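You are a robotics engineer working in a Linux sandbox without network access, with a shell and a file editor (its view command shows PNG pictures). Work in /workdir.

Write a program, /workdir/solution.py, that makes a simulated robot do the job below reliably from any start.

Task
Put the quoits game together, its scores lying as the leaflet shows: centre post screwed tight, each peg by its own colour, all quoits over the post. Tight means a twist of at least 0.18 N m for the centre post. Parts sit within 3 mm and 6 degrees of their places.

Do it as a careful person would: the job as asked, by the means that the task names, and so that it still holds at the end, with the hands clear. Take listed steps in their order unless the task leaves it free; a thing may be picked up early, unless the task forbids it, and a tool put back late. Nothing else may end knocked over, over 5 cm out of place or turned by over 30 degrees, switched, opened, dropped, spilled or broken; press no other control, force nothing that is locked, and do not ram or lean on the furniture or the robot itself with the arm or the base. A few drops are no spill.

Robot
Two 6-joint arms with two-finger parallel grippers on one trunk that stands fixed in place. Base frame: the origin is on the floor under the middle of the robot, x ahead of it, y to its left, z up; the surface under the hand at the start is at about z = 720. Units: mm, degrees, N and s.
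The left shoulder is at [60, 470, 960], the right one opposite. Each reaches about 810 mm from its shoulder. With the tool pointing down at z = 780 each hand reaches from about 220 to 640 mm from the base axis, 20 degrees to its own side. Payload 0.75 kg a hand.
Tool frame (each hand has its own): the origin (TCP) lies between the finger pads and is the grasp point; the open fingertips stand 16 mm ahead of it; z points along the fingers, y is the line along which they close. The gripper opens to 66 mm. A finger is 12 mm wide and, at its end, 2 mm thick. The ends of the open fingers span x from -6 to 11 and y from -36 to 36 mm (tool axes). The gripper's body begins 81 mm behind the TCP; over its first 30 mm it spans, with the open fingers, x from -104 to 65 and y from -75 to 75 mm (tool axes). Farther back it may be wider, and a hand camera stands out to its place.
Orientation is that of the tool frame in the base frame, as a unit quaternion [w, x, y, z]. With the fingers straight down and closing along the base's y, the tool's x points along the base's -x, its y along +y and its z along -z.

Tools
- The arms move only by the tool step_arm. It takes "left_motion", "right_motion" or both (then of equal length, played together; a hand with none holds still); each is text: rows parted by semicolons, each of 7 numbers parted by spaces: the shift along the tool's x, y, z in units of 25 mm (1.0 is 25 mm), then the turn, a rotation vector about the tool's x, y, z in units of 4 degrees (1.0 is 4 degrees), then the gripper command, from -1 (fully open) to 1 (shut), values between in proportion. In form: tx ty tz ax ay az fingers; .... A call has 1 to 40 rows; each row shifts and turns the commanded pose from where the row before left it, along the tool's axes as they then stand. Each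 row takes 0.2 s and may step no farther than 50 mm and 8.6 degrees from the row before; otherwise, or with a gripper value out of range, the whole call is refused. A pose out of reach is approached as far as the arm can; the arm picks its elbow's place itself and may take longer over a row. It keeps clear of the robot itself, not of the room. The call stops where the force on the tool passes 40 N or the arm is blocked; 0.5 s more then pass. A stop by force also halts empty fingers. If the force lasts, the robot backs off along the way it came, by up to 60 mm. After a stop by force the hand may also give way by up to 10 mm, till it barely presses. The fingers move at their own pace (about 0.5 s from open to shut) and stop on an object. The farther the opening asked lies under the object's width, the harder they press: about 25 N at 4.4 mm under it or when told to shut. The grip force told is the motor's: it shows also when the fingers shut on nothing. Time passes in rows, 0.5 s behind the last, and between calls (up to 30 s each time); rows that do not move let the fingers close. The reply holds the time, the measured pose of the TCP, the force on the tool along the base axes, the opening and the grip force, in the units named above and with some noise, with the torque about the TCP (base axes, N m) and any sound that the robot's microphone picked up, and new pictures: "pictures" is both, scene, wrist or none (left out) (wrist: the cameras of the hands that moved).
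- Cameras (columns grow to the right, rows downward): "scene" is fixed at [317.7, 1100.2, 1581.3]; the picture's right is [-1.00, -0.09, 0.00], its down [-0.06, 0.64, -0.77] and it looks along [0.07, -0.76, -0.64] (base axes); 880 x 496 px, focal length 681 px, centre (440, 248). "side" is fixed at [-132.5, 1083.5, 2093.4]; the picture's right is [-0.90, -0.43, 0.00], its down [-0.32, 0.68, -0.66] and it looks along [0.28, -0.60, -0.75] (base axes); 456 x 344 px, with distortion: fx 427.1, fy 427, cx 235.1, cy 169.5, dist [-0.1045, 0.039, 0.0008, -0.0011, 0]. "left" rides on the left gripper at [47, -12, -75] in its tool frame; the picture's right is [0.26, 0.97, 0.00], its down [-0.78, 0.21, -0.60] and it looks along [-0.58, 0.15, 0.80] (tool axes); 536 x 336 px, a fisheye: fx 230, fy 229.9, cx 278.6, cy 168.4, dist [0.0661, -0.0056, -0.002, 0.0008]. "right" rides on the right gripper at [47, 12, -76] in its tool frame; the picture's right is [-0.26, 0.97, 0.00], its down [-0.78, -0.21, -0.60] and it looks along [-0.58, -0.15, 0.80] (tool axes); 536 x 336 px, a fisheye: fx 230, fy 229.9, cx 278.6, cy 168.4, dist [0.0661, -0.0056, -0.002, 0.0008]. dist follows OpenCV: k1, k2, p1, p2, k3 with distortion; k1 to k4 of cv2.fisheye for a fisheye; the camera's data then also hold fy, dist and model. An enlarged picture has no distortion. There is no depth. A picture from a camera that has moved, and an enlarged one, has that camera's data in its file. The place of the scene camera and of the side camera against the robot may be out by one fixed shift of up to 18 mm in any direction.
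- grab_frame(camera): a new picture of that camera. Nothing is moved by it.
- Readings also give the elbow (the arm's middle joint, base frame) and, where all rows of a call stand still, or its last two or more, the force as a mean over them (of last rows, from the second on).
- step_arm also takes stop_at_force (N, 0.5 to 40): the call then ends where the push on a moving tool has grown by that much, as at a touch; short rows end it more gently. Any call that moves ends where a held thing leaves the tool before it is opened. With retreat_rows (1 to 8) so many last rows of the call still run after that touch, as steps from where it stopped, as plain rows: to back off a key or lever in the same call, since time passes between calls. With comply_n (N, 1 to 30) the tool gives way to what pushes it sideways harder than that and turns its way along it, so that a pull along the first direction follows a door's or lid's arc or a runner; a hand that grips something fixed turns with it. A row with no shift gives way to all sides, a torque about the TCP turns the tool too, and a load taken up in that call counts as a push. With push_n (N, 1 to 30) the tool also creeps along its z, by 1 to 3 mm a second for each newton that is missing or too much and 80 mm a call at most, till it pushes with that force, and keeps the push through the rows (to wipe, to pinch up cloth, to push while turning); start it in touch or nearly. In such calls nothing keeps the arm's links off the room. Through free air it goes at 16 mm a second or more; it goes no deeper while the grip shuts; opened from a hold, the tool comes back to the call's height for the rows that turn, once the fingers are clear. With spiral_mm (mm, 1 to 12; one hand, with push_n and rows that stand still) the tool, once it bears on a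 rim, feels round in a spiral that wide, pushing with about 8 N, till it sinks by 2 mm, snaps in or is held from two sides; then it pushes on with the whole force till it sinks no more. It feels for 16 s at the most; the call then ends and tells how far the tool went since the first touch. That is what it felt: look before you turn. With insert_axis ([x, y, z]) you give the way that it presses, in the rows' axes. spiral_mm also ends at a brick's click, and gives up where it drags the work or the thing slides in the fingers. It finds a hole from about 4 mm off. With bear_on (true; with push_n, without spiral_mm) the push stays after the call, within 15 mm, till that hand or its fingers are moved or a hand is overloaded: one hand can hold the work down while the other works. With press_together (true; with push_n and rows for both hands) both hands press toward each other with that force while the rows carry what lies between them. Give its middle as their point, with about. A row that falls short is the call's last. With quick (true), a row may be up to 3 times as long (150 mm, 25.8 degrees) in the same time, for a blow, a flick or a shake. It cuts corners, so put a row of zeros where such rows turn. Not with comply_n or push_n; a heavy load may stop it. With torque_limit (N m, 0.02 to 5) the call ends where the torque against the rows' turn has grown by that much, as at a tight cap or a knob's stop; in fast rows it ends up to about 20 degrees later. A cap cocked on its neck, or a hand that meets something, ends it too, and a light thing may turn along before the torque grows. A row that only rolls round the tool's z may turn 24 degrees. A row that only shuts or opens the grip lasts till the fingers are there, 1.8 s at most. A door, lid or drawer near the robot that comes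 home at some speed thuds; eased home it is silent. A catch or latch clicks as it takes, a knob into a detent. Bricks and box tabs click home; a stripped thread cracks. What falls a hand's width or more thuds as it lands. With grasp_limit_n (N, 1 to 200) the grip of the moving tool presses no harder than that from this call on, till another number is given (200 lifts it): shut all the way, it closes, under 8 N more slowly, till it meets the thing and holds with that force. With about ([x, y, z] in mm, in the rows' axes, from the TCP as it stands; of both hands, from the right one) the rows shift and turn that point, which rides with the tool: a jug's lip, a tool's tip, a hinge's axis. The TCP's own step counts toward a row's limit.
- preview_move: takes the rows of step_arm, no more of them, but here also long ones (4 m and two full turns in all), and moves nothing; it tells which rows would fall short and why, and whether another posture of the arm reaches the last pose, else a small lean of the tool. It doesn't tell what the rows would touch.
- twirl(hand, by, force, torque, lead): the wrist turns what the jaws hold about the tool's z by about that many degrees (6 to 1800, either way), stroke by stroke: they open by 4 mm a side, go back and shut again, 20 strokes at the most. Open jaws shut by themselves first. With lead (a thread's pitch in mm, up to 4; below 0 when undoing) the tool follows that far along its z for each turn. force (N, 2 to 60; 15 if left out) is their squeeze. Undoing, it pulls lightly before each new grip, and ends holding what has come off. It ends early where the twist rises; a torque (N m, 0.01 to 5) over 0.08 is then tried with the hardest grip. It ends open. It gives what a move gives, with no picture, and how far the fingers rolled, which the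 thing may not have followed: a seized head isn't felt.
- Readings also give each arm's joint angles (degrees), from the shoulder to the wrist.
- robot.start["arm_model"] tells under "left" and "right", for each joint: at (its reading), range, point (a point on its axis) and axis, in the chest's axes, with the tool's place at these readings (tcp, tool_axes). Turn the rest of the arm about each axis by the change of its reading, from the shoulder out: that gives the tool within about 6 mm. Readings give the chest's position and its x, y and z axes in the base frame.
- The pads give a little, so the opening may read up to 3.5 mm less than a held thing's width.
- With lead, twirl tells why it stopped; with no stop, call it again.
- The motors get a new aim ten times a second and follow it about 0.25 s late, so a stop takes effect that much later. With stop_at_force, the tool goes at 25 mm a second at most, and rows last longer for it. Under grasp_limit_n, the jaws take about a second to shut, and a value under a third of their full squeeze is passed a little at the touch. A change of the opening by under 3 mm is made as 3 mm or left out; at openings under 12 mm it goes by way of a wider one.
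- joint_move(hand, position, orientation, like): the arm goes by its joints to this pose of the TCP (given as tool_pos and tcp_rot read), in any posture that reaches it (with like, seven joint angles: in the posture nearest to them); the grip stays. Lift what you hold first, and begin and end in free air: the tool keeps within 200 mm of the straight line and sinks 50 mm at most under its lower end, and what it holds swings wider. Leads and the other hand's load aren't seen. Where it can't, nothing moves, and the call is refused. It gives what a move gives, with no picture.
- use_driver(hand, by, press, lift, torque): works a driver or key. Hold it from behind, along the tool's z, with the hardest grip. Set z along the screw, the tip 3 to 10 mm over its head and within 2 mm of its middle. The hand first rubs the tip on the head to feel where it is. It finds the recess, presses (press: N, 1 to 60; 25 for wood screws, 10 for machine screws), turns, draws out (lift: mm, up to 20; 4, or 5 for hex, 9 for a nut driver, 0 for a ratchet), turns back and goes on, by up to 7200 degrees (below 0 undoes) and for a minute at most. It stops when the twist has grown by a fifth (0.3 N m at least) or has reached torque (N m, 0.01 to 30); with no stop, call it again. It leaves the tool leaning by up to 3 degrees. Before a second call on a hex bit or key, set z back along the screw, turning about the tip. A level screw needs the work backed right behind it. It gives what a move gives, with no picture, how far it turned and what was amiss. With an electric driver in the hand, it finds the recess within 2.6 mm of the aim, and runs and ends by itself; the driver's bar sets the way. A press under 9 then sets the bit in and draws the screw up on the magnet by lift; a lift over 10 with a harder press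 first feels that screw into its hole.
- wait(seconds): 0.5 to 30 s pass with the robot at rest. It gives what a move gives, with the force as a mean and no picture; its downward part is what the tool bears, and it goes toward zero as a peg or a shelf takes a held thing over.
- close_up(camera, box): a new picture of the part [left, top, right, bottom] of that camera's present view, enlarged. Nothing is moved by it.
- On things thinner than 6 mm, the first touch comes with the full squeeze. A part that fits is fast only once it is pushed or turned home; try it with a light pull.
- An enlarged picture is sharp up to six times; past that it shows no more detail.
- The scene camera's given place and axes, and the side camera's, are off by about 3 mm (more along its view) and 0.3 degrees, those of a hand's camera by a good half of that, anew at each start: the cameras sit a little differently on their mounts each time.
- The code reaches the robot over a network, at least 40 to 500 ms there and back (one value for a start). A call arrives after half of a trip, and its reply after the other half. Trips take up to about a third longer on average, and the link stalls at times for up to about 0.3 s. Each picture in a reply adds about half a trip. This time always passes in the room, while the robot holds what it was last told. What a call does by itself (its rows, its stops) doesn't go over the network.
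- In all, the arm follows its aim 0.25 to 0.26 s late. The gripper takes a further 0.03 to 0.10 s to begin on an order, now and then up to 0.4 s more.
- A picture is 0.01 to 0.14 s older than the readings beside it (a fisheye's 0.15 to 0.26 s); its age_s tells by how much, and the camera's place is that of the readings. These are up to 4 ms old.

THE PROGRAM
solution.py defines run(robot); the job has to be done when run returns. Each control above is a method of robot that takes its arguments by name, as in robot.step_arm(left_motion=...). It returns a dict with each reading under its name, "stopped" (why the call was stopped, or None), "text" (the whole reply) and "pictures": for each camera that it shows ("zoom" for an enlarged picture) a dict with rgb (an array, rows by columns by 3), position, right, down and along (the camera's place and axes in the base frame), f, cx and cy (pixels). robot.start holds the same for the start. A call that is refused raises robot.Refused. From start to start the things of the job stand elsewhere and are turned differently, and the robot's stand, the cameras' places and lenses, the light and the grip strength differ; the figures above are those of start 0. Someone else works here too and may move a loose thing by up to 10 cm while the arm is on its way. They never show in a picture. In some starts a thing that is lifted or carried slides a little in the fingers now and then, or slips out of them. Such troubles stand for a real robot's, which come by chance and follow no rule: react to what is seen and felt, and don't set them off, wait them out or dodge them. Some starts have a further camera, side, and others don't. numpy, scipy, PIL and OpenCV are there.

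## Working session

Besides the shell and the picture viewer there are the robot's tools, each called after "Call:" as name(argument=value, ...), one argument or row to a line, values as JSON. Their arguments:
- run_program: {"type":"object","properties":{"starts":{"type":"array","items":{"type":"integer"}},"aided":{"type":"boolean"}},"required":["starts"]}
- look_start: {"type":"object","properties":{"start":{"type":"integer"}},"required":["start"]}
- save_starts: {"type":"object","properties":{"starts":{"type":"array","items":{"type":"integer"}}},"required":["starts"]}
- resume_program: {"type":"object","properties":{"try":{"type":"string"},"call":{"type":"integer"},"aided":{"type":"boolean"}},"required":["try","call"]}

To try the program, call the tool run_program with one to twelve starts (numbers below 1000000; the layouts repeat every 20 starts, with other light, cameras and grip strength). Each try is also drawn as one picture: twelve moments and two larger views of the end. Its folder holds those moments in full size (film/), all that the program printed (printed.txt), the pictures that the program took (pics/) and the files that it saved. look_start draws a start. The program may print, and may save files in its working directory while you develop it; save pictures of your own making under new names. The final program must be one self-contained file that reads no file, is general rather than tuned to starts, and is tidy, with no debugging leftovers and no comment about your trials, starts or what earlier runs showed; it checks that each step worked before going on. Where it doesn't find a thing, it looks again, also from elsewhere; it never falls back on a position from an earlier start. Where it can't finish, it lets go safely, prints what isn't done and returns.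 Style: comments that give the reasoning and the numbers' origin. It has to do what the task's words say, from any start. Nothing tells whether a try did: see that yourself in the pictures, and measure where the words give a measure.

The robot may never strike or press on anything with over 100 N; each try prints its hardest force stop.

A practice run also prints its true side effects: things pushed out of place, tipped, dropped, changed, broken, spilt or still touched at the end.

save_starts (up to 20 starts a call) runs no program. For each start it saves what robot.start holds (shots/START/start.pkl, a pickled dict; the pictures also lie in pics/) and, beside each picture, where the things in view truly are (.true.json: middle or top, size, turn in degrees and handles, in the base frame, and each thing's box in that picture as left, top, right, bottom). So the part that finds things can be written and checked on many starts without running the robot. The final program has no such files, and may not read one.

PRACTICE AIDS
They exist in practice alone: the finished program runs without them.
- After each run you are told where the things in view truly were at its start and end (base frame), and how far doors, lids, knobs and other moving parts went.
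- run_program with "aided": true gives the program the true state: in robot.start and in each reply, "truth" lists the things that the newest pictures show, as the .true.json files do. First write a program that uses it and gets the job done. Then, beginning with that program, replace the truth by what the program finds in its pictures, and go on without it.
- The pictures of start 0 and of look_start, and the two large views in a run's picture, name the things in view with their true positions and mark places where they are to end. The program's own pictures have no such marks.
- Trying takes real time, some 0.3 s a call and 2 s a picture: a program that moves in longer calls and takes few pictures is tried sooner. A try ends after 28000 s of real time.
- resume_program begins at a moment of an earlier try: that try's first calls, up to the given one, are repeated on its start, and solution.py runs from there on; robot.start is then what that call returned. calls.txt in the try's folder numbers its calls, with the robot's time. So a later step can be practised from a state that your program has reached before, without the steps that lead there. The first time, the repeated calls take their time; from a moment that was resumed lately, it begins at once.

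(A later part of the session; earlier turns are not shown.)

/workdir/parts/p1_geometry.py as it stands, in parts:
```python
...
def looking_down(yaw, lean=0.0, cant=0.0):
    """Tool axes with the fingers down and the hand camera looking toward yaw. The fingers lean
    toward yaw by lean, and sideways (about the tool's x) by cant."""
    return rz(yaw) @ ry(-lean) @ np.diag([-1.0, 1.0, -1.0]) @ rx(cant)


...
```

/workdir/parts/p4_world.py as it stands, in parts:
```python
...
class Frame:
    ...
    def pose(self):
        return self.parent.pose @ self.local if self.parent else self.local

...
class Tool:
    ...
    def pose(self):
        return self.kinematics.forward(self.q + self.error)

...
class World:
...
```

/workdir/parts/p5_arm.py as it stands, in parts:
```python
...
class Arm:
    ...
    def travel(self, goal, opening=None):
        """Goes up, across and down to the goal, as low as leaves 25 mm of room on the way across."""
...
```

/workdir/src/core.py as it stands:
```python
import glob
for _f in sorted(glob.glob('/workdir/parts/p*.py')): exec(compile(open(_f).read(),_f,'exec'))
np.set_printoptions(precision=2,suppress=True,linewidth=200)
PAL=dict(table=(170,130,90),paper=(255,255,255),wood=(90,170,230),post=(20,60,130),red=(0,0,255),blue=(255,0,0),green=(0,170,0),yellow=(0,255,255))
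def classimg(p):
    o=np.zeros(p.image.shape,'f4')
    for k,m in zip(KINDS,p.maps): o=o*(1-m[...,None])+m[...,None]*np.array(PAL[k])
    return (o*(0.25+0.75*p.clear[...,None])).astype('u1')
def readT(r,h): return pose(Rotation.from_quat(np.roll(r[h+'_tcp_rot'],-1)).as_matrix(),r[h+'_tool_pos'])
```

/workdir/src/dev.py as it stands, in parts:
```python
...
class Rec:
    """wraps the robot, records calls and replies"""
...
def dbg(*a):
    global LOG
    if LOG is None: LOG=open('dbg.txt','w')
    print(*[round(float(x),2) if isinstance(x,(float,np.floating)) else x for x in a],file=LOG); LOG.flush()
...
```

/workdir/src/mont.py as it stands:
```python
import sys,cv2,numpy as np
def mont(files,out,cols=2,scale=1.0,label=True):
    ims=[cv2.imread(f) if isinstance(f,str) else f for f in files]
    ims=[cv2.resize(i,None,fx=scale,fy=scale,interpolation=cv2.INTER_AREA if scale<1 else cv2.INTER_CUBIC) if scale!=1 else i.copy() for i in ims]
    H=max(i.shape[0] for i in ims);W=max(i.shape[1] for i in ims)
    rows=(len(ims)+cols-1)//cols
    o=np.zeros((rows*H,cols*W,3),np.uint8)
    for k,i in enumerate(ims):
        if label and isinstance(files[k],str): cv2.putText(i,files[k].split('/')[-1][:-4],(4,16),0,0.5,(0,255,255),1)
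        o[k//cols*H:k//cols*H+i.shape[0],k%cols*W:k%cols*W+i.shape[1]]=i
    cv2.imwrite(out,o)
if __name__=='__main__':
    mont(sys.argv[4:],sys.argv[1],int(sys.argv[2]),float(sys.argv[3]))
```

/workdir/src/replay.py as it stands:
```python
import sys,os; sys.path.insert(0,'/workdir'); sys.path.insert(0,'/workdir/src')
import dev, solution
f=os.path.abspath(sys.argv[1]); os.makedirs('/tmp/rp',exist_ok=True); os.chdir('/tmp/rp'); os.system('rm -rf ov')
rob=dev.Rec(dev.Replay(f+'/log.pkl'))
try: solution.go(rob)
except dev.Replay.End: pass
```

Call:
run_program(
  starts=[0,12],
  aided=true,
)

```text
start 0: the program ran to its end; ended at 146 s after 98 calls; force stops 0; side effects: none; picture: runs/008_start0/film.png
truly, at the start (base frame, mm): lower cross bar middle [369.0, 209.0, 739.0], turned 39.0 degrees; upper cross bar middle [477.0, -68.0, 732.0], turned 92.0 degrees; red quoit peg middle [531.0, 349.0, 772.0], turned -91.0 degrees; blue quoit peg middle [532.0, 453.0, 772.0], turned -91.0 degrees; green quoit peg middle [530.0, 297.0, 772.0], turned -91.0 degrees; yellow quoit peg middle [531.0, 401.0, 772.0], turned -91.0 degrees; rope quoit middle [300.0, -295.0, 727.0], turned -121.0 degrees; rope quoit middle [420.0, -275.0, 727.0], turned -90.0 degrees; rope quoit middle [560.0, -363.0, 727.0], turned 111.0 degrees; centre post middle [328.0, 406.0, 733.0], turned 123.0 degrees
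truly, at the end (base frame, mm): lower cross bar middle [402.0, 200.0, 739.0], turned 165.0 degrees; upper cross bar middle [402.0, 200.0, 732.0], turned -105.0 degrees; red quoit peg middle [531.0, 349.0, 772.0], turned -91.0 degrees; blue quoit peg middle [532.0, 453.0, 772.0], turned -91.0 degrees; green quoit peg middle [530.0, 297.0, 772.0], turned -91.0 degrees; yellow quoit peg middle [531.0, 401.0, 772.0], turned -91.0 degrees; rope quoit middle [300.0, -295.0, 727.0], turned -121.0 degrees; rope quoit middle [420.0, -275.0, 727.0], turned -90.0 degrees; rope quoit middle [560.0, -363.0, 727.0], turned 111.0 degrees; centre post middle [328.0, 406.0, 733.0], turned 123.0 degrees; leaflet middle [765.0, 44.0, 853.0], turned -103.0 degrees

start 12: the program crashed; ended at 114 s after 71 calls; force stops 0; side effects: none; picture: runs/008_start12/film.png
truly, at the start (base frame, mm): lower cross bar middle [447.0, 28.0, 739.0], turned -84.0 degrees; upper cross bar middle [507.0, -174.0, 732.0], turned 5.0 degrees; red quoit peg middle [490.0, 323.0, 772.0], turned -85.0 degrees; blue quoit peg middle [482.0, 427.0, 772.0], turned -85.0 degrees; green quoit peg middle [494.0, 272.0, 772.0], turned -85.0 degrees; yellow quoit peg middle [486.0, 375.0, 772.0], turned -85.0 degrees; rope quoit middle [355.0, -401.0, 727.0], turned 86.0 degrees; rope quoit middle [506.0, -289.0, 727.0], turned -72.0 degrees; rope quoit middle [699.0, -355.0, 727.0], turned -119.0 degrees; centre post middle [340.0, 274.0, 733.0], turned 94.0 degrees
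truly, at the end (base frame, mm): lower cross bar middle [402.0, 182.0, 739.0], turned 90.0 degrees; upper cross bar middle [599.0, -196.0, 732.0], turned 4.0 degrees; red quoit peg middle [490.0, 323.0, 772.0], turned -85.0 degrees; blue quoit peg middle [482.0, 427.0, 772.0], turned -85.0 degrees; green quoit peg middle [494.0, 272.0, 772.0], turned -85.0 degrees; yellow quoit peg middle [486.0, 375.0, 772.0], turned -85.0 degrees; rope quoit middle [355.0, -401.0, 727.0], turned 86.0 degrees; rope quoit middle [506.0, -289.0, 727.0], turned -72.0 degrees; rope quoit middle [699.0, -355.0, 727.0], turned -119.0 degrees; centre post middle [340.0, 274.0, 733.0], turned 94.0 degrees; leaflet middle [753.0, 94.0, 853.0], turned -88.0 degrees
Traceback (most recent call last):
  File "solution.py", line 5, in run
    try: go(rob)
         ~~^^^^^
  File "solution.py", line 10, in go
    J.join_bars(); compare(J.world,rob)
    ~~~~~~~~~~~^^
  File "/workdir/parts/p7_job.py", line 134, in join_bars
    move = self.bring(upper, lambda: [lower.pose @ seat], "fit")
  File "/workdir/parts/p7_job.py", line 112, in bring
    self.take(thing, move)
    ~~~~~~~~~^^^^^^^^^^^^^
  File "/workdir/parts/p7_job.py", line 63, in take
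    arm.settle(lambda: goal(32), PAD, 0.8)
    ~~~~~~~~~~^^^^^^^^^^^^^^^^^^^^^^^^^^^^
  File "/workdir/parts/p5_arm.py", line 210, in settle
    T = goal()
  File "/workdir/parts/p7_job.py", line 63, in <lambda>
    arm.settle(lambda: goal(32), PAD, 0.8)
                       ~~~~^^^^
  File "/workdir/parts/p7_job.py", line 53, in goal
    raise Setback("the %s is not where it was" % thing.name)
core.Setback: the upper bar is not where it was
```

```bash
cd /workdir && sed -n '/^site/,$p' runs/008_start0/dbg.txt | cut -c1-170
```

```text
site 8.0 True [400.   200.   718.72] 75.0
TAKE lower bar left 1.44 [-38.53   0.02  21.03 179.94   0.     0.13] [ 45.94  33.39 109.27  -0.    37.34 -94.09]
  look 029l low:103/1.00 upp:174/1.00
  look 031l low:99/0.99 upp:153/0.92
  err [-4.06  7.23 -4.51] [0.83 0.51 1.  ]
  look 033l low:100/0.99 upp:137/0.98
  err [-0.06  0.31  1.1 ] [-0.15 -0.15  0.65]
  look 035l low:100/0.98 upp:129/0.97
  err [-0.33 -0.91  0.04] [-0.02  0.21 -0.61]
  look 037l low:100/0.98 upp:137/0.97
  err [-0.52  0.06 -0.  ] [-0.03 -0.08  0.13]
  err [-0.52  0.06 -0.  ] [-0.03 -0.08  0.13]
  look 039l low:97/1.00 upp:63/0.88
  err [-0.83 -0.68 -0.44] [-0.07  0.15 -0.08]
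closed 43.6 25.2 None
lift None 43.6
  look 042l low:90/0.95 upp:137/0.97
in hand [-0.86  0.07  0.66  0.33  0.46  0.32]
SET DOWN lower bar [400.   200.   718.72] [36.6  42.67 89.37 -0.05 48.05 21.63]
  look 044l low:89/1.00 upp:42/0.74 blu:64/0.58! yel:55/0.95 rac:109/0.85
  look 046l low:89/1.00 blu:26/0.00? rac:69/0.86
  err [-0.34  0.84  0.79] [ 0.03  0.15 -0.07]
  look 048l low:89/1.00 blu:27/0.00? rac:62/0.81
  err [ 5.77 -3.7   2.52] [-0.38 -0.84  0.29]
  look 050l low:89/1.00 rac:68/0.86
  err [-0.8  -0.01  0.75] [-0.1   0.03 -0.14]
  err [-0.8  -0.01  0.75] [-0.1   0.03 -0.14]
down None
  err [-0.73 -0.45  1.41] [-0.21  0.13 -0.27]
  look 054l low:101/1.00 blu:47/0.72 yel:32/0.84 rac:81/0.96
TAKE upper bar left 7.91 [ 46.71   0.05  22.76 171.05  -0.06 -55.68] [ 42.11  61.99  57.16  39.7   41.18 -71.64]
  look 057l upp:151/0.92 q1:64/0.69 q3:114/0.55!
  look 059l upp:163/0.90 q1:64/0.34! q3:122/0.53!
  err [-3.49  2.47 -5.8 ] [ 0.38  0.79 -0.14]
  look 061l upp:179/0.82 q1:92/0.30! q3:122/0.51!
  err [7.52 1.06 5.67] [-0.37 -0.37  0.51]
  look 063l upp:172/0.86 q1:70/0.40! q3:122/0.52!
  err [-0.38  0.18 -0.  ] [-0.18 -0.1  -0.01]
  err [-0.38  0.18 -0.  ] [-0.18 -0.1  -0.01]
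  look 065l upp:196/0.72 q1:71/0.34! q3:106/0.40!
  err [ 0.21  0.01 -0.04] [-0.08 -0.14 -0.06]
closed 43.7 25.1 None
lift None 43.7
  look 068l upp:180/0.75 q3:70/0.54!
in hand [ 0.23 -0.03 -0.2  -0.1  -0.32 -0.11]
JOIN
  look 071l low:92/0.98 upp:173/0.75 blu:29/0.93 rac:35/0.96
  look 073l low:177/0.99 upp:174/0.73 blu:27/0.96
  err [ 0.7  -1.28  0.35] [ 0.09 -0.56 -0.01]
  look 075l low:175/1.00 upp:174/0.74 blu:26/0.92
  err [ 4.98 -0.75  2.37] [-0.69 -0.14  0.76]
  look 077l low:173/1.00 upp:174/0.73 blu:28/0.89
  err [-1.78  1.97  0.94] [0.13 0.09 0.17]
  look 079l low:178/0.99 upp:178/0.76 blu:26/0.92
  err [ 1.37 -1.25 -0.83] [-0.03 -0.12 -0.21]
  look 081l low:177/0.99 upp:174/0.71 blu:28/0.93
  err [-0.46  0.12  0.69] [-0.03 -0.22  0.38]
  look 083l low:175/1.00 upp:174/0.74 blu:26/0.92
  err [-0.48  0.29 -0.66] [ 0.15  0.49 -0.54]
  look 085l low:175/1.00 upp:174/0.73 blu:26/0.96
  err [ 1.37 -1.64  2.61] [-0.41 -0.52  0.12]
  look 087l low:176/0.99 upp:178/0.72 blu:27/0.85
  err [-2.01  1.75 -2.49] [ 0.31  0.38 -0.08]
down 30 None [-1.0, 0.7, 0.3]
  look 089l low:160/0.99 upp:169/0.72 blu:28/0.79 cen:29/0.90 rac:27/0.91
   at [ 1.71  1.95 32.11  0.24 -0.48 -0.13]
down 20 None [-1.9, 2.9, 1.4]
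  look 091l low:128/0.99 upp:169/0.75 blu:30/0.87 cen:37/0.86 rac:36/0.93
   at [ 0.34  0.51 21.78 -0.01 -0.12  0.07]
down 10 None [-4.2, 7.1, 0.5]
  look 093l low:96/0.81 upp:148/0.63 blu:33/0.94 cen:39/0.77 rac:42/0.86
   at [-0.65 -0.59 10.72 -0.19  0.   -0.02]
down -3 None [-6.3, 7.4, 3.9]
  look 095l low:66/0.72 upp:107/0.60! blu:35/0.89 cen:35/0.66 rac:47/0.96
   at [-0.64 -0.52  0.36  0.02  0.07  0.17]
  look 098l low:245/1.00 upp:124/0.89 blu:31/0.84 yel:52/1.00 cen:75/0.77 rac:74/0.95
seated [-0.12 -0.07 -0.12  0.4  -0.21  0.  ]
   cmp lower bar [398.5 200.6 738. ] true [402.0, 200.0, 739.0] yaw 165.3 165.0 0
   cmp upper bar [398.3 200.8 730.9] true [402.0, 200.0, 732.0] yaw -104.7 -105.0 0
   cmp red peg [527.4 353.8 771.2] true [531.0, 349.0, 772.0] yaw -0.0 -91.0 0
   cmp blue peg [527.7 459.3 771.3] true [532.0, 453.0, 772.0] yaw -0.0 -91.0 0
   cmp green peg [527.5 301.3 771.3] true [530.0, 297.0, 772.0] yaw -0.0 -91.0 0
   cmp yellow peg [527.7 406.5 771.2] true [531.0, 401.0, 772.0] yaw -0.0 -91.0 0
   cmp centre post [321.4 408.8 731.3] true [328.0, 406.0, 733.0] yaw 118.0 123.0 90
   cmp quoit 1 [ 424.4 -274.6  726.2] true [420.0, -275.0, 727.0] yaw -0.0 -90.0 0
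   cmp quoit 2 [ 304.5 -296.1  725.9] true [300.0, -295.0, 727.0] yaw -0.0 -121.0 0
   cmp quoit 3 [ 566.1 -361.4  726.3] true [560.0, -363.0, 727.0] yaw -0.0 111.0 0
   cmp leaflet [763.4  53.  851.8] true [765.0, 44.0, 853.0] yaw -11.7 -103.0 0
```

```bash
cd /workdir && cat >> src/dev.py <<'E'
_play=Arm.play
JOINTS=False
def play(s,path,**k):
    a0,q0=s.aim,s.tool.q; r=_play(s,path,**k)
    if JOINTS: dbg('     n%d'%len(path),'back',path[min(1,len(path)-1)]-a0,'daim',path[-1]-a0,'dq',s.tool.q-q0,'lag',path[-1]-s.tool.q)
    return r
Arm.play=play
E
sed -i 's/^rob=dev/dev.JOINTS=len(sys.argv)>2\nrob=dev/' src/replay.py; python src/replay.py runs/008_start0 j; sed -n '/^JOIN/,/down 30/p' /tmp/rp/dbg.txt | grep -v look; python src/mont.py v/a.png 2 1.1 runs/008_start0/ov/{063,075,093,098}l.jpg
```

```text
JOIN
     n55 back [-0.01 -2.04 -0.32 -2.24  3.06  2.75] daim [ 13.03 -12.15  12.54 -63.68  45.21 204.84] dq [ 12.52 -14.58  13.21 -62.87  44.59 204.28] lag [ 0.31  0.04  0.65  0.2  -0.04  0.12]
     n5 back [ 0.3   2.82  0.88 -0.62 -2.77  1.99] daim [ 0.62  5.97  1.17 -1.33 -5.17  4.01] dq [ 0.44  5.94  1.17 -1.01 -4.97  3.8 ] lag [ 0.5   0.07  0.7  -0.17 -0.19  0.43]
  err [ 0.7  -1.28  0.35] [ 0.09 -0.56 -0.01]
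     n6 back [ 1.5  -2.06  1.97 -0.38  1.25  0.46] daim [ 0.2   0.14 -0.23 -0.38  0.05  0.46] dq [ 0.85  0.13  0.78 -0.66 -0.21  0.73] lag [-0.12  0.15 -0.41  0.08  0.11  0.22]
  err [ 4.98 -0.75  2.37] [-0.69 -0.14  0.76]
     n6 back [-0.66  0.05 -1.06  2.11  1.49 -2.42] daim [-0.66  0.05 -1.06  0.31  0.29 -0.22] dq [-0.64  0.43 -1.68  0.18  0.28 -0.31] lag [-0.14 -0.21  0.18  0.21  0.07  0.33]
  err [-1.78  1.97  0.94] [0.13 0.09 0.17]
     n6 back [ 0.   -2.59  2.85  1.87 -0.03  0.18] daim [ 0.   -0.39  0.65  0.07 -0.03  0.18] dq [ 0.01 -0.59  0.89  0.19  0.19  0.33] lag [-0.12 -0.01 -0.04  0.02 -0.16  0.27]
  err [ 1.37 -1.25 -0.83] [-0.03 -0.12 -0.21]
     n6 back [ 0.02  0.28 -0.4  -0.15 -0.04 -2.31] daim [ 0.02  0.28 -0.4  -0.15 -0.04 -0.11] dq [ 0.01  0.43 -0.54 -0.19 -0.02 -0.49] lag [-0.07 -0.11 -0.01  0.04  0.01  0.68]
  err [-0.46  0.12  0.69] [-0.03 -0.22  0.38]
     n6 back [ 0.01 -2.27  0.    0.03  1.32  0.42] daim [ 0.01 -0.07  0.    0.03  0.12  0.42] dq [-0.02 -0.04 -0.16  0.01  0.16  1.06] lag [-0.05 -0.05  0.01  0.02  0.03  0.07]
  err [-0.48  0.29 -0.66] [ 0.15  0.49 -0.54]
     n6 back [ 0.02  0.01  2.34  1.87 -0.05 -2.86] daim [ 0.02  0.01  0.14  0.07 -0.05 -0.66] dq [-0.01  0.39  0.06  0.12  0.14 -0.98] lag [-0.03 -0.44  0.05  0.01 -0.18  0.38]
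  err [ 1.37 -1.64  2.61] [-0.41 -0.52  0.12]
     n6 back [ 0.02 -2.53 -0.09 -0.12 -0.09  0.3 ] daim [ 0.02 -0.33 -0.09 -0.12 -0.09  0.3 ] dq [ 0.02 -0.49 -0.46 -0.33 -0.03  0.43] lag [-0.04 -0.21  0.27  0.19 -0.15  0.2 ]
  err [-2.01  1.75 -2.49] [ 0.31  0.38 -0.08]
     n6 back [-0.02  0.72  0.02  0.11 -0.49  0.16] daim [ 0.    1.79  0.14  0.12 -1.32  0.51] dq [-0.01  1.49 -0.    0.16 -1.58  0.33] lag [0.01 0.06 0.51 0.06 0.02 0.46]
down 30 None [-1.0, 0.7, 0.3]
```

View /workdir/v/a.png

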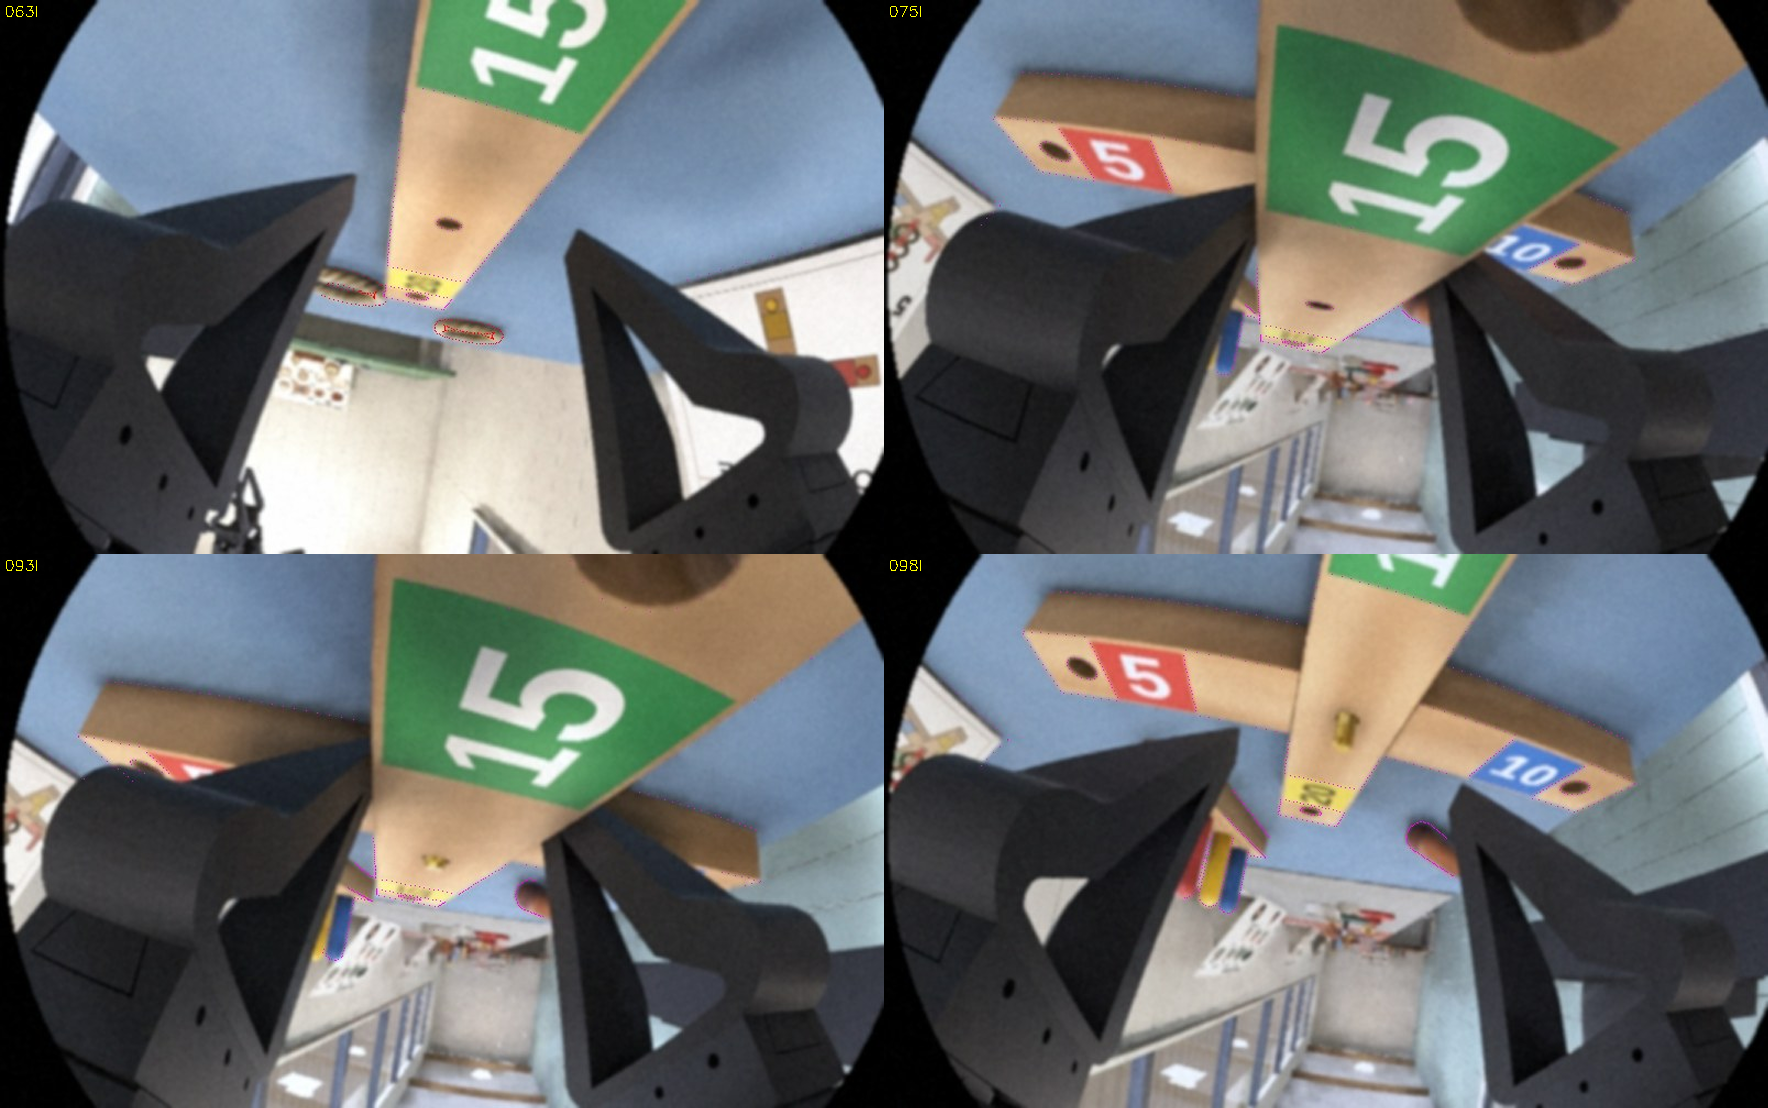

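```bash
cd /workdir && cp solution.py src/sol_dev.py && cat > solution.py <<'E'
import sys; sys.path.insert(0,'/workdir/src')
from dev import *
def run(robot):
    rob=Rec(robot); W=World(); a=Arm(rob,W,'left'); r=Arm(rob,W,'right'); rng=np.random.default_rng(0)
    r.travel(pose(looking_down(0),(300,-540,1000)))
    T=pose(looking_down(-20,10),(450,200,880)); a.travel(T); q0=a.aim
    way=np.array([1,1,1,-1,-1,1.])
    for name,prof in (('lin2',[.5,0]),('lin8',np.linspace(1,0,9)[1:]),('ease6',np.linspace(1,0,7)[1:]**2),('ease12',np.linspace(1,0,13)[1:]**2)):
        lags=[]
        for k in range(5):
            q=q0+rng.normal(0,.3,6); b=a.BACK_OFF*way
            a.play([q-b/2,q-b,q-b]+[q-b*f for f in prof]+[q]); lags.append((q-a.tool.q)*way)
        dbg(name,np.mean(lags,0),np.std(lags,0))
    for step in (.1,.25):
        for k in range(5):
            q1=a.tool.q; s=q.copy(); q=q+way*step; a.play(list(np.linspace(s,q,4)[1:])); dbg('creep',step,(a.tool.q-q1)*way,(q-a.tool.q)*way)
    for k in range(8):
        q1=a.tool.q; s=q.copy(); q=q-way*.2; a.play(list(np.linspace(s,q,4)[1:])); dbg('rev',(a.tool.q-q1)*way,(q-a.tool.q)*way)
E
```

```text
(no output)
```

Call:
run_program(
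  starts=[0,5],
  aided=true,
)

```text
start 0: the program ran to its end; ended at 88 s after 40 calls; force stops 0; side effects: none; picture: runs/009_start0/film.png
truly, at the start (base frame, mm): lower cross bar middle [369.0, 209.0, 739.0], turned 39.0 degrees; upper cross bar middle [477.0, -68.0, 732.0], turned 92.0 degrees; red quoit peg middle [531.0, 349.0, 772.0], turned -91.0 degrees; blue quoit peg middle [532.0, 453.0, 772.0], turned -91.0 degrees; green quoit peg middle [530.0, 297.0, 772.0], turned -91.0 degrees; yellow quoit peg middle [531.0, 401.0, 772.0], turned -91.0 degrees; rope quoit middle [300.0, -295.0, 727.0], turned -121.0 degrees; rope quoit middle [420.0, -275.0, 727.0], turned -90.0 degrees; rope quoit middle [560.0, -363.0, 727.0], turned 111.0 degrees; centre post middle [328.0, 406.0, 733.0], turned 123.0 degrees
truly, at the end (base frame, mm): lower cross bar middle [369.0, 209.0, 739.0], turned 39.0 degrees; upper cross bar middle [477.0, -68.0, 732.0], turned 92.0 degrees; red quoit peg middle [531.0, 349.0, 772.0], turned -91.0 degrees; blue quoit peg middle [532.0, 453.0, 772.0], turned -91.0 degrees; green quoit peg middle [530.0, 297.0, 772.0], turned -91.0 degrees; yellow quoit peg middle [531.0, 401.0, 772.0], turned -91.0 degrees; rope quoit middle [300.0, -295.0, 727.0], turned -121.0 degrees; rope quoit middle [420.0, -275.0, 727.0], turned -90.0 degrees; rope quoit middle [560.0, -363.0, 727.0], turned 111.0 degrees; centre post middle [328.0, 406.0, 733.0], turned 123.0 degrees; leaflet middle [765.0, 44.0, 853.0], turned -103.0 degrees

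start 5: the program ran to its end; ended at 86 s after 40 calls; force stops 0; side effects: none; picture: runs/009_start5/film.png
truly, at the start (base frame, mm): lower cross bar middle [436.0, 135.0, 739.0], turned 2.0 degrees; upper cross bar middle [241.0, -92.0, 732.0], turned -90.0 degrees; red quoit peg middle [487.0, 319.0, 772.0], turned -88.0 degrees; blue quoit peg middle [484.0, 423.0, 772.0], turned -88.0 degrees; green quoit peg middle [489.0, 267.0, 772.0], turned -88.0 degrees; yellow quoit peg middle [485.0, 371.0, 772.0], turned -88.0 degrees; rope quoit middle [397.0, -21.0, 727.0], turned 23.0 degrees; rope quoit middle [473.0, -163.0, 727.0], turned -86.0 degrees; rope quoit middle [579.0, -313.0, 727.0], turned 165.0 degrees; centre post middle [344.0, 348.0, 733.0], turned -171.0 degrees
truly, at the end (base frame, mm): lower cross bar middle [436.0, 135.0, 739.0], turned 2.0 degrees; upper cross bar middle [241.0, -92.0, 732.0], turned -90.0 degrees; red quoit peg middle [487.0, 319.0, 772.0], turned -88.0 degrees; blue quoit peg middle [484.0, 423.0, 772.0], turned -88.0 degrees; green quoit peg middle [489.0, 267.0, 772.0], turned -88.0 degrees; yellow quoit peg middle [485.0, 371.0, 772.0], turned -88.0 degrees; rope quoit middle [397.0, -21.0, 727.0], turned 23.0 degrees; rope quoit middle [473.0, -163.0, 727.0], turned -86.0 degrees; rope quoit middle [579.0, -313.0, 727.0], turned 165.0 degrees; centre post middle [344.0, 348.0, 733.0], turned -171.0 degrees; leaflet middle [756.0, 21.0, 853.0], turned -79.0 degrees
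```

```bash
cd /workdir && cat runs/009_start0/dbg.txt runs/009_start5/dbg.txt
```

```text
lin2 [0.33 0.36 0.43 0.16 0.08 0.32] [0.11 0.12 0.15 0.21 0.11 0.27]
lin8 [0.32 0.28 0.5  0.2  0.12 0.35] [0.04 0.12 0.16 0.07 0.21 0.14]
ease6 [0.38 0.47 0.29 0.23 0.01 0.45] [0.04 0.03 0.05 0.09 0.02 0.06]
ease12 [0.32 0.35 0.39 0.28 0.16 0.37] [0.04 0.09 0.14 0.09 0.17 0.15]
creep 0.1 [0.02 0.02 0.12 0.01 0.14 0.03] [0.44 0.42 0.53 0.43 0.28 0.53]
creep 0.1 [0.06 0.06 0.12 0.02 0.17 0.08] [0.47 0.46 0.51 0.52 0.21 0.55]
creep 0.1 [ 0.16  0.12  0.2   0.26  0.22 -0.05] [0.41 0.44 0.41 0.35 0.09 0.7 ]
creep 0.1 [0.13 0.08 0.1  0.15 0.12 0.1 ] [0.38 0.46 0.41 0.31 0.06 0.7 ]
creep 0.1 [ 0.03  0.12  0.1  -0.05  0.12  0.01] [0.45 0.43 0.4  0.46 0.04 0.79]
creep 0.25 [0.3  0.35 0.1  0.52 0.12 0.59] [0.4  0.33 0.55 0.19 0.16 0.45]
creep 0.25 [ 0.16  0.1   0.44 -0.    0.68  0.19] [ 0.5   0.48  0.37  0.44 -0.26  0.51]
creep 0.25 [0.34 0.28 0.27 0.3  0.16 0.19] [ 0.4   0.46  0.35  0.39 -0.18  0.57]
creep 0.25 [ 0.19  0.52  0.14  0.03 -0.12  0.22] [0.47 0.19 0.46 0.61 0.2  0.6 ]
creep 0.25 [ 0.48  0.26 -0.05  0.89  0.22  0.4 ] [ 0.23  0.18  0.76 -0.03  0.23  0.45]
rev [-0.03  0.    0.07 -0.44 -0.13  0.09] [ 0.06 -0.02  0.49  0.21  0.16  0.17]
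rev [ 0.08 -0.03  0.05  0.27 -0.1   0.23] [-0.22 -0.19  0.24 -0.25  0.06 -0.26]
rev [-0.12 -0.   -0.03 -0.42 -0.36 -0.25] [-0.3  -0.39  0.07 -0.03  0.22 -0.21]
rev [-0.32 -0.03  0.04 -0.38 -0.22 -0.4 ] [-0.18 -0.56 -0.18  0.14  0.25 -0.01]
rev [-0.11 -0.01 -0.29 -0.1  -0.39 -0.18] [-0.27 -0.75 -0.09  0.05  0.43 -0.02]
rev [-0.12  0.05 -0.02 -0.07  0.19 -0.16] [-0.35 -1.   -0.26 -0.08  0.05 -0.07]
rev [-0.12 -0.14  0.04 -0.13 -0.04  0.03] [-0.43 -1.05 -0.51 -0.15 -0.11 -0.3 ]
rev [-0.47 -0.11 -0.43 -0.66 -0.4  -0.74] [-0.16 -1.14 -0.28  0.3   0.09  0.23]
lin2 [ 0.3   0.33  0.48 -0.05  0.18  0.16] [0.07 0.05 0.16 0.05 0.17 0.13]
lin8 [ 0.3   0.37  0.36 -0.16  0.1  -0.04] [0.1  0.04 0.08 0.15 0.1  0.22]
ease6 [ 0.39  0.41  0.29 -0.02 -0.06  0.11] [0.07 0.09 0.14 0.14 0.18 0.13]
ease12 [0.36 0.27 0.38 0.14 0.23 0.17] [0.11 0.11 0.24 0.14 0.26 0.22]
creep 0.1 [ 0.01  0.12 -0.01  0.01  0.11  0.01] [0.47 0.18 0.88 0.38 0.54 0.55]
creep 0.1 [0.35 0.   0.42 0.66 0.3  0.83] [ 0.22  0.27  0.56 -0.18  0.34 -0.18]
creep 0.1 [-0.05  0.13 -0.04 -0.01  0.09 -0.05] [ 0.37  0.25  0.69 -0.07  0.35 -0.03]
creep 0.1 [0.09 0.04 0.08 0.02 0.12 0.11] [ 0.37  0.3   0.71  0.    0.33 -0.04]
creep 0.1 [ 0.01 -0.01  0.28 -0.07  0.17 -0.13] [0.47 0.42 0.53 0.17 0.26 0.18]
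creep 0.25 [0.45 0.25 0.31 0.58 0.33 0.43] [ 0.26  0.42  0.47 -0.17  0.18  0.01]
creep 0.25 [-0.03  0.2   0.28 -0.05  0.38 -0.03] [0.54 0.46 0.44 0.13 0.05 0.28]
creep 0.25 [ 0.33  0.39  0.16  0.11 -0.14  0.3 ] [0.46 0.32 0.52 0.27 0.44 0.23]
creep 0.25 [ 0.44  0.44 -0.    0.57  0.2   0.41] [ 0.28  0.13  0.78 -0.05  0.49  0.07]
creep 0.25 [0.07 0.17 0.4  0.05 0.56 0.14] [0.46 0.21 0.63 0.15 0.18 0.18]
rev [-0.05 -0.    0.01 -0.1  -0.35 -0.11] [0.3  0.01 0.42 0.05 0.33 0.09]
rev [-0.   -0.01  0.04  0.    0.03  0.  ] [ 0.1  -0.17  0.18 -0.15  0.1  -0.11]
rev [ 0.03  0.01  0.02  0.03 -0.39 -0.08] [-0.13 -0.38 -0.04 -0.38  0.29 -0.23]
rev [-0.04 -0.04 -0.14 -0.6  -0.32 -0.36] [-0.29 -0.53 -0.1   0.02  0.4  -0.06]
rev [-0.2   0.03 -0.15 -0.03 -0.1  -0.11] [-0.29 -0.77 -0.15 -0.15  0.3  -0.15]
rev [-0.2  -0.   -0.32 -0.02 -0.32  0.11] [-0.29 -0.97 -0.03 -0.33  0.42 -0.46]
rev [-0.35  0.03 -0.51 -0.64 -0.08 -0.82] [-0.14 -1.19  0.28  0.11  0.31  0.16]
rev [-0.18 -0.22 -0.04 -0.1  -0.35 -0.13] [-0.16 -1.17  0.11  0.    0.46  0.09]
```

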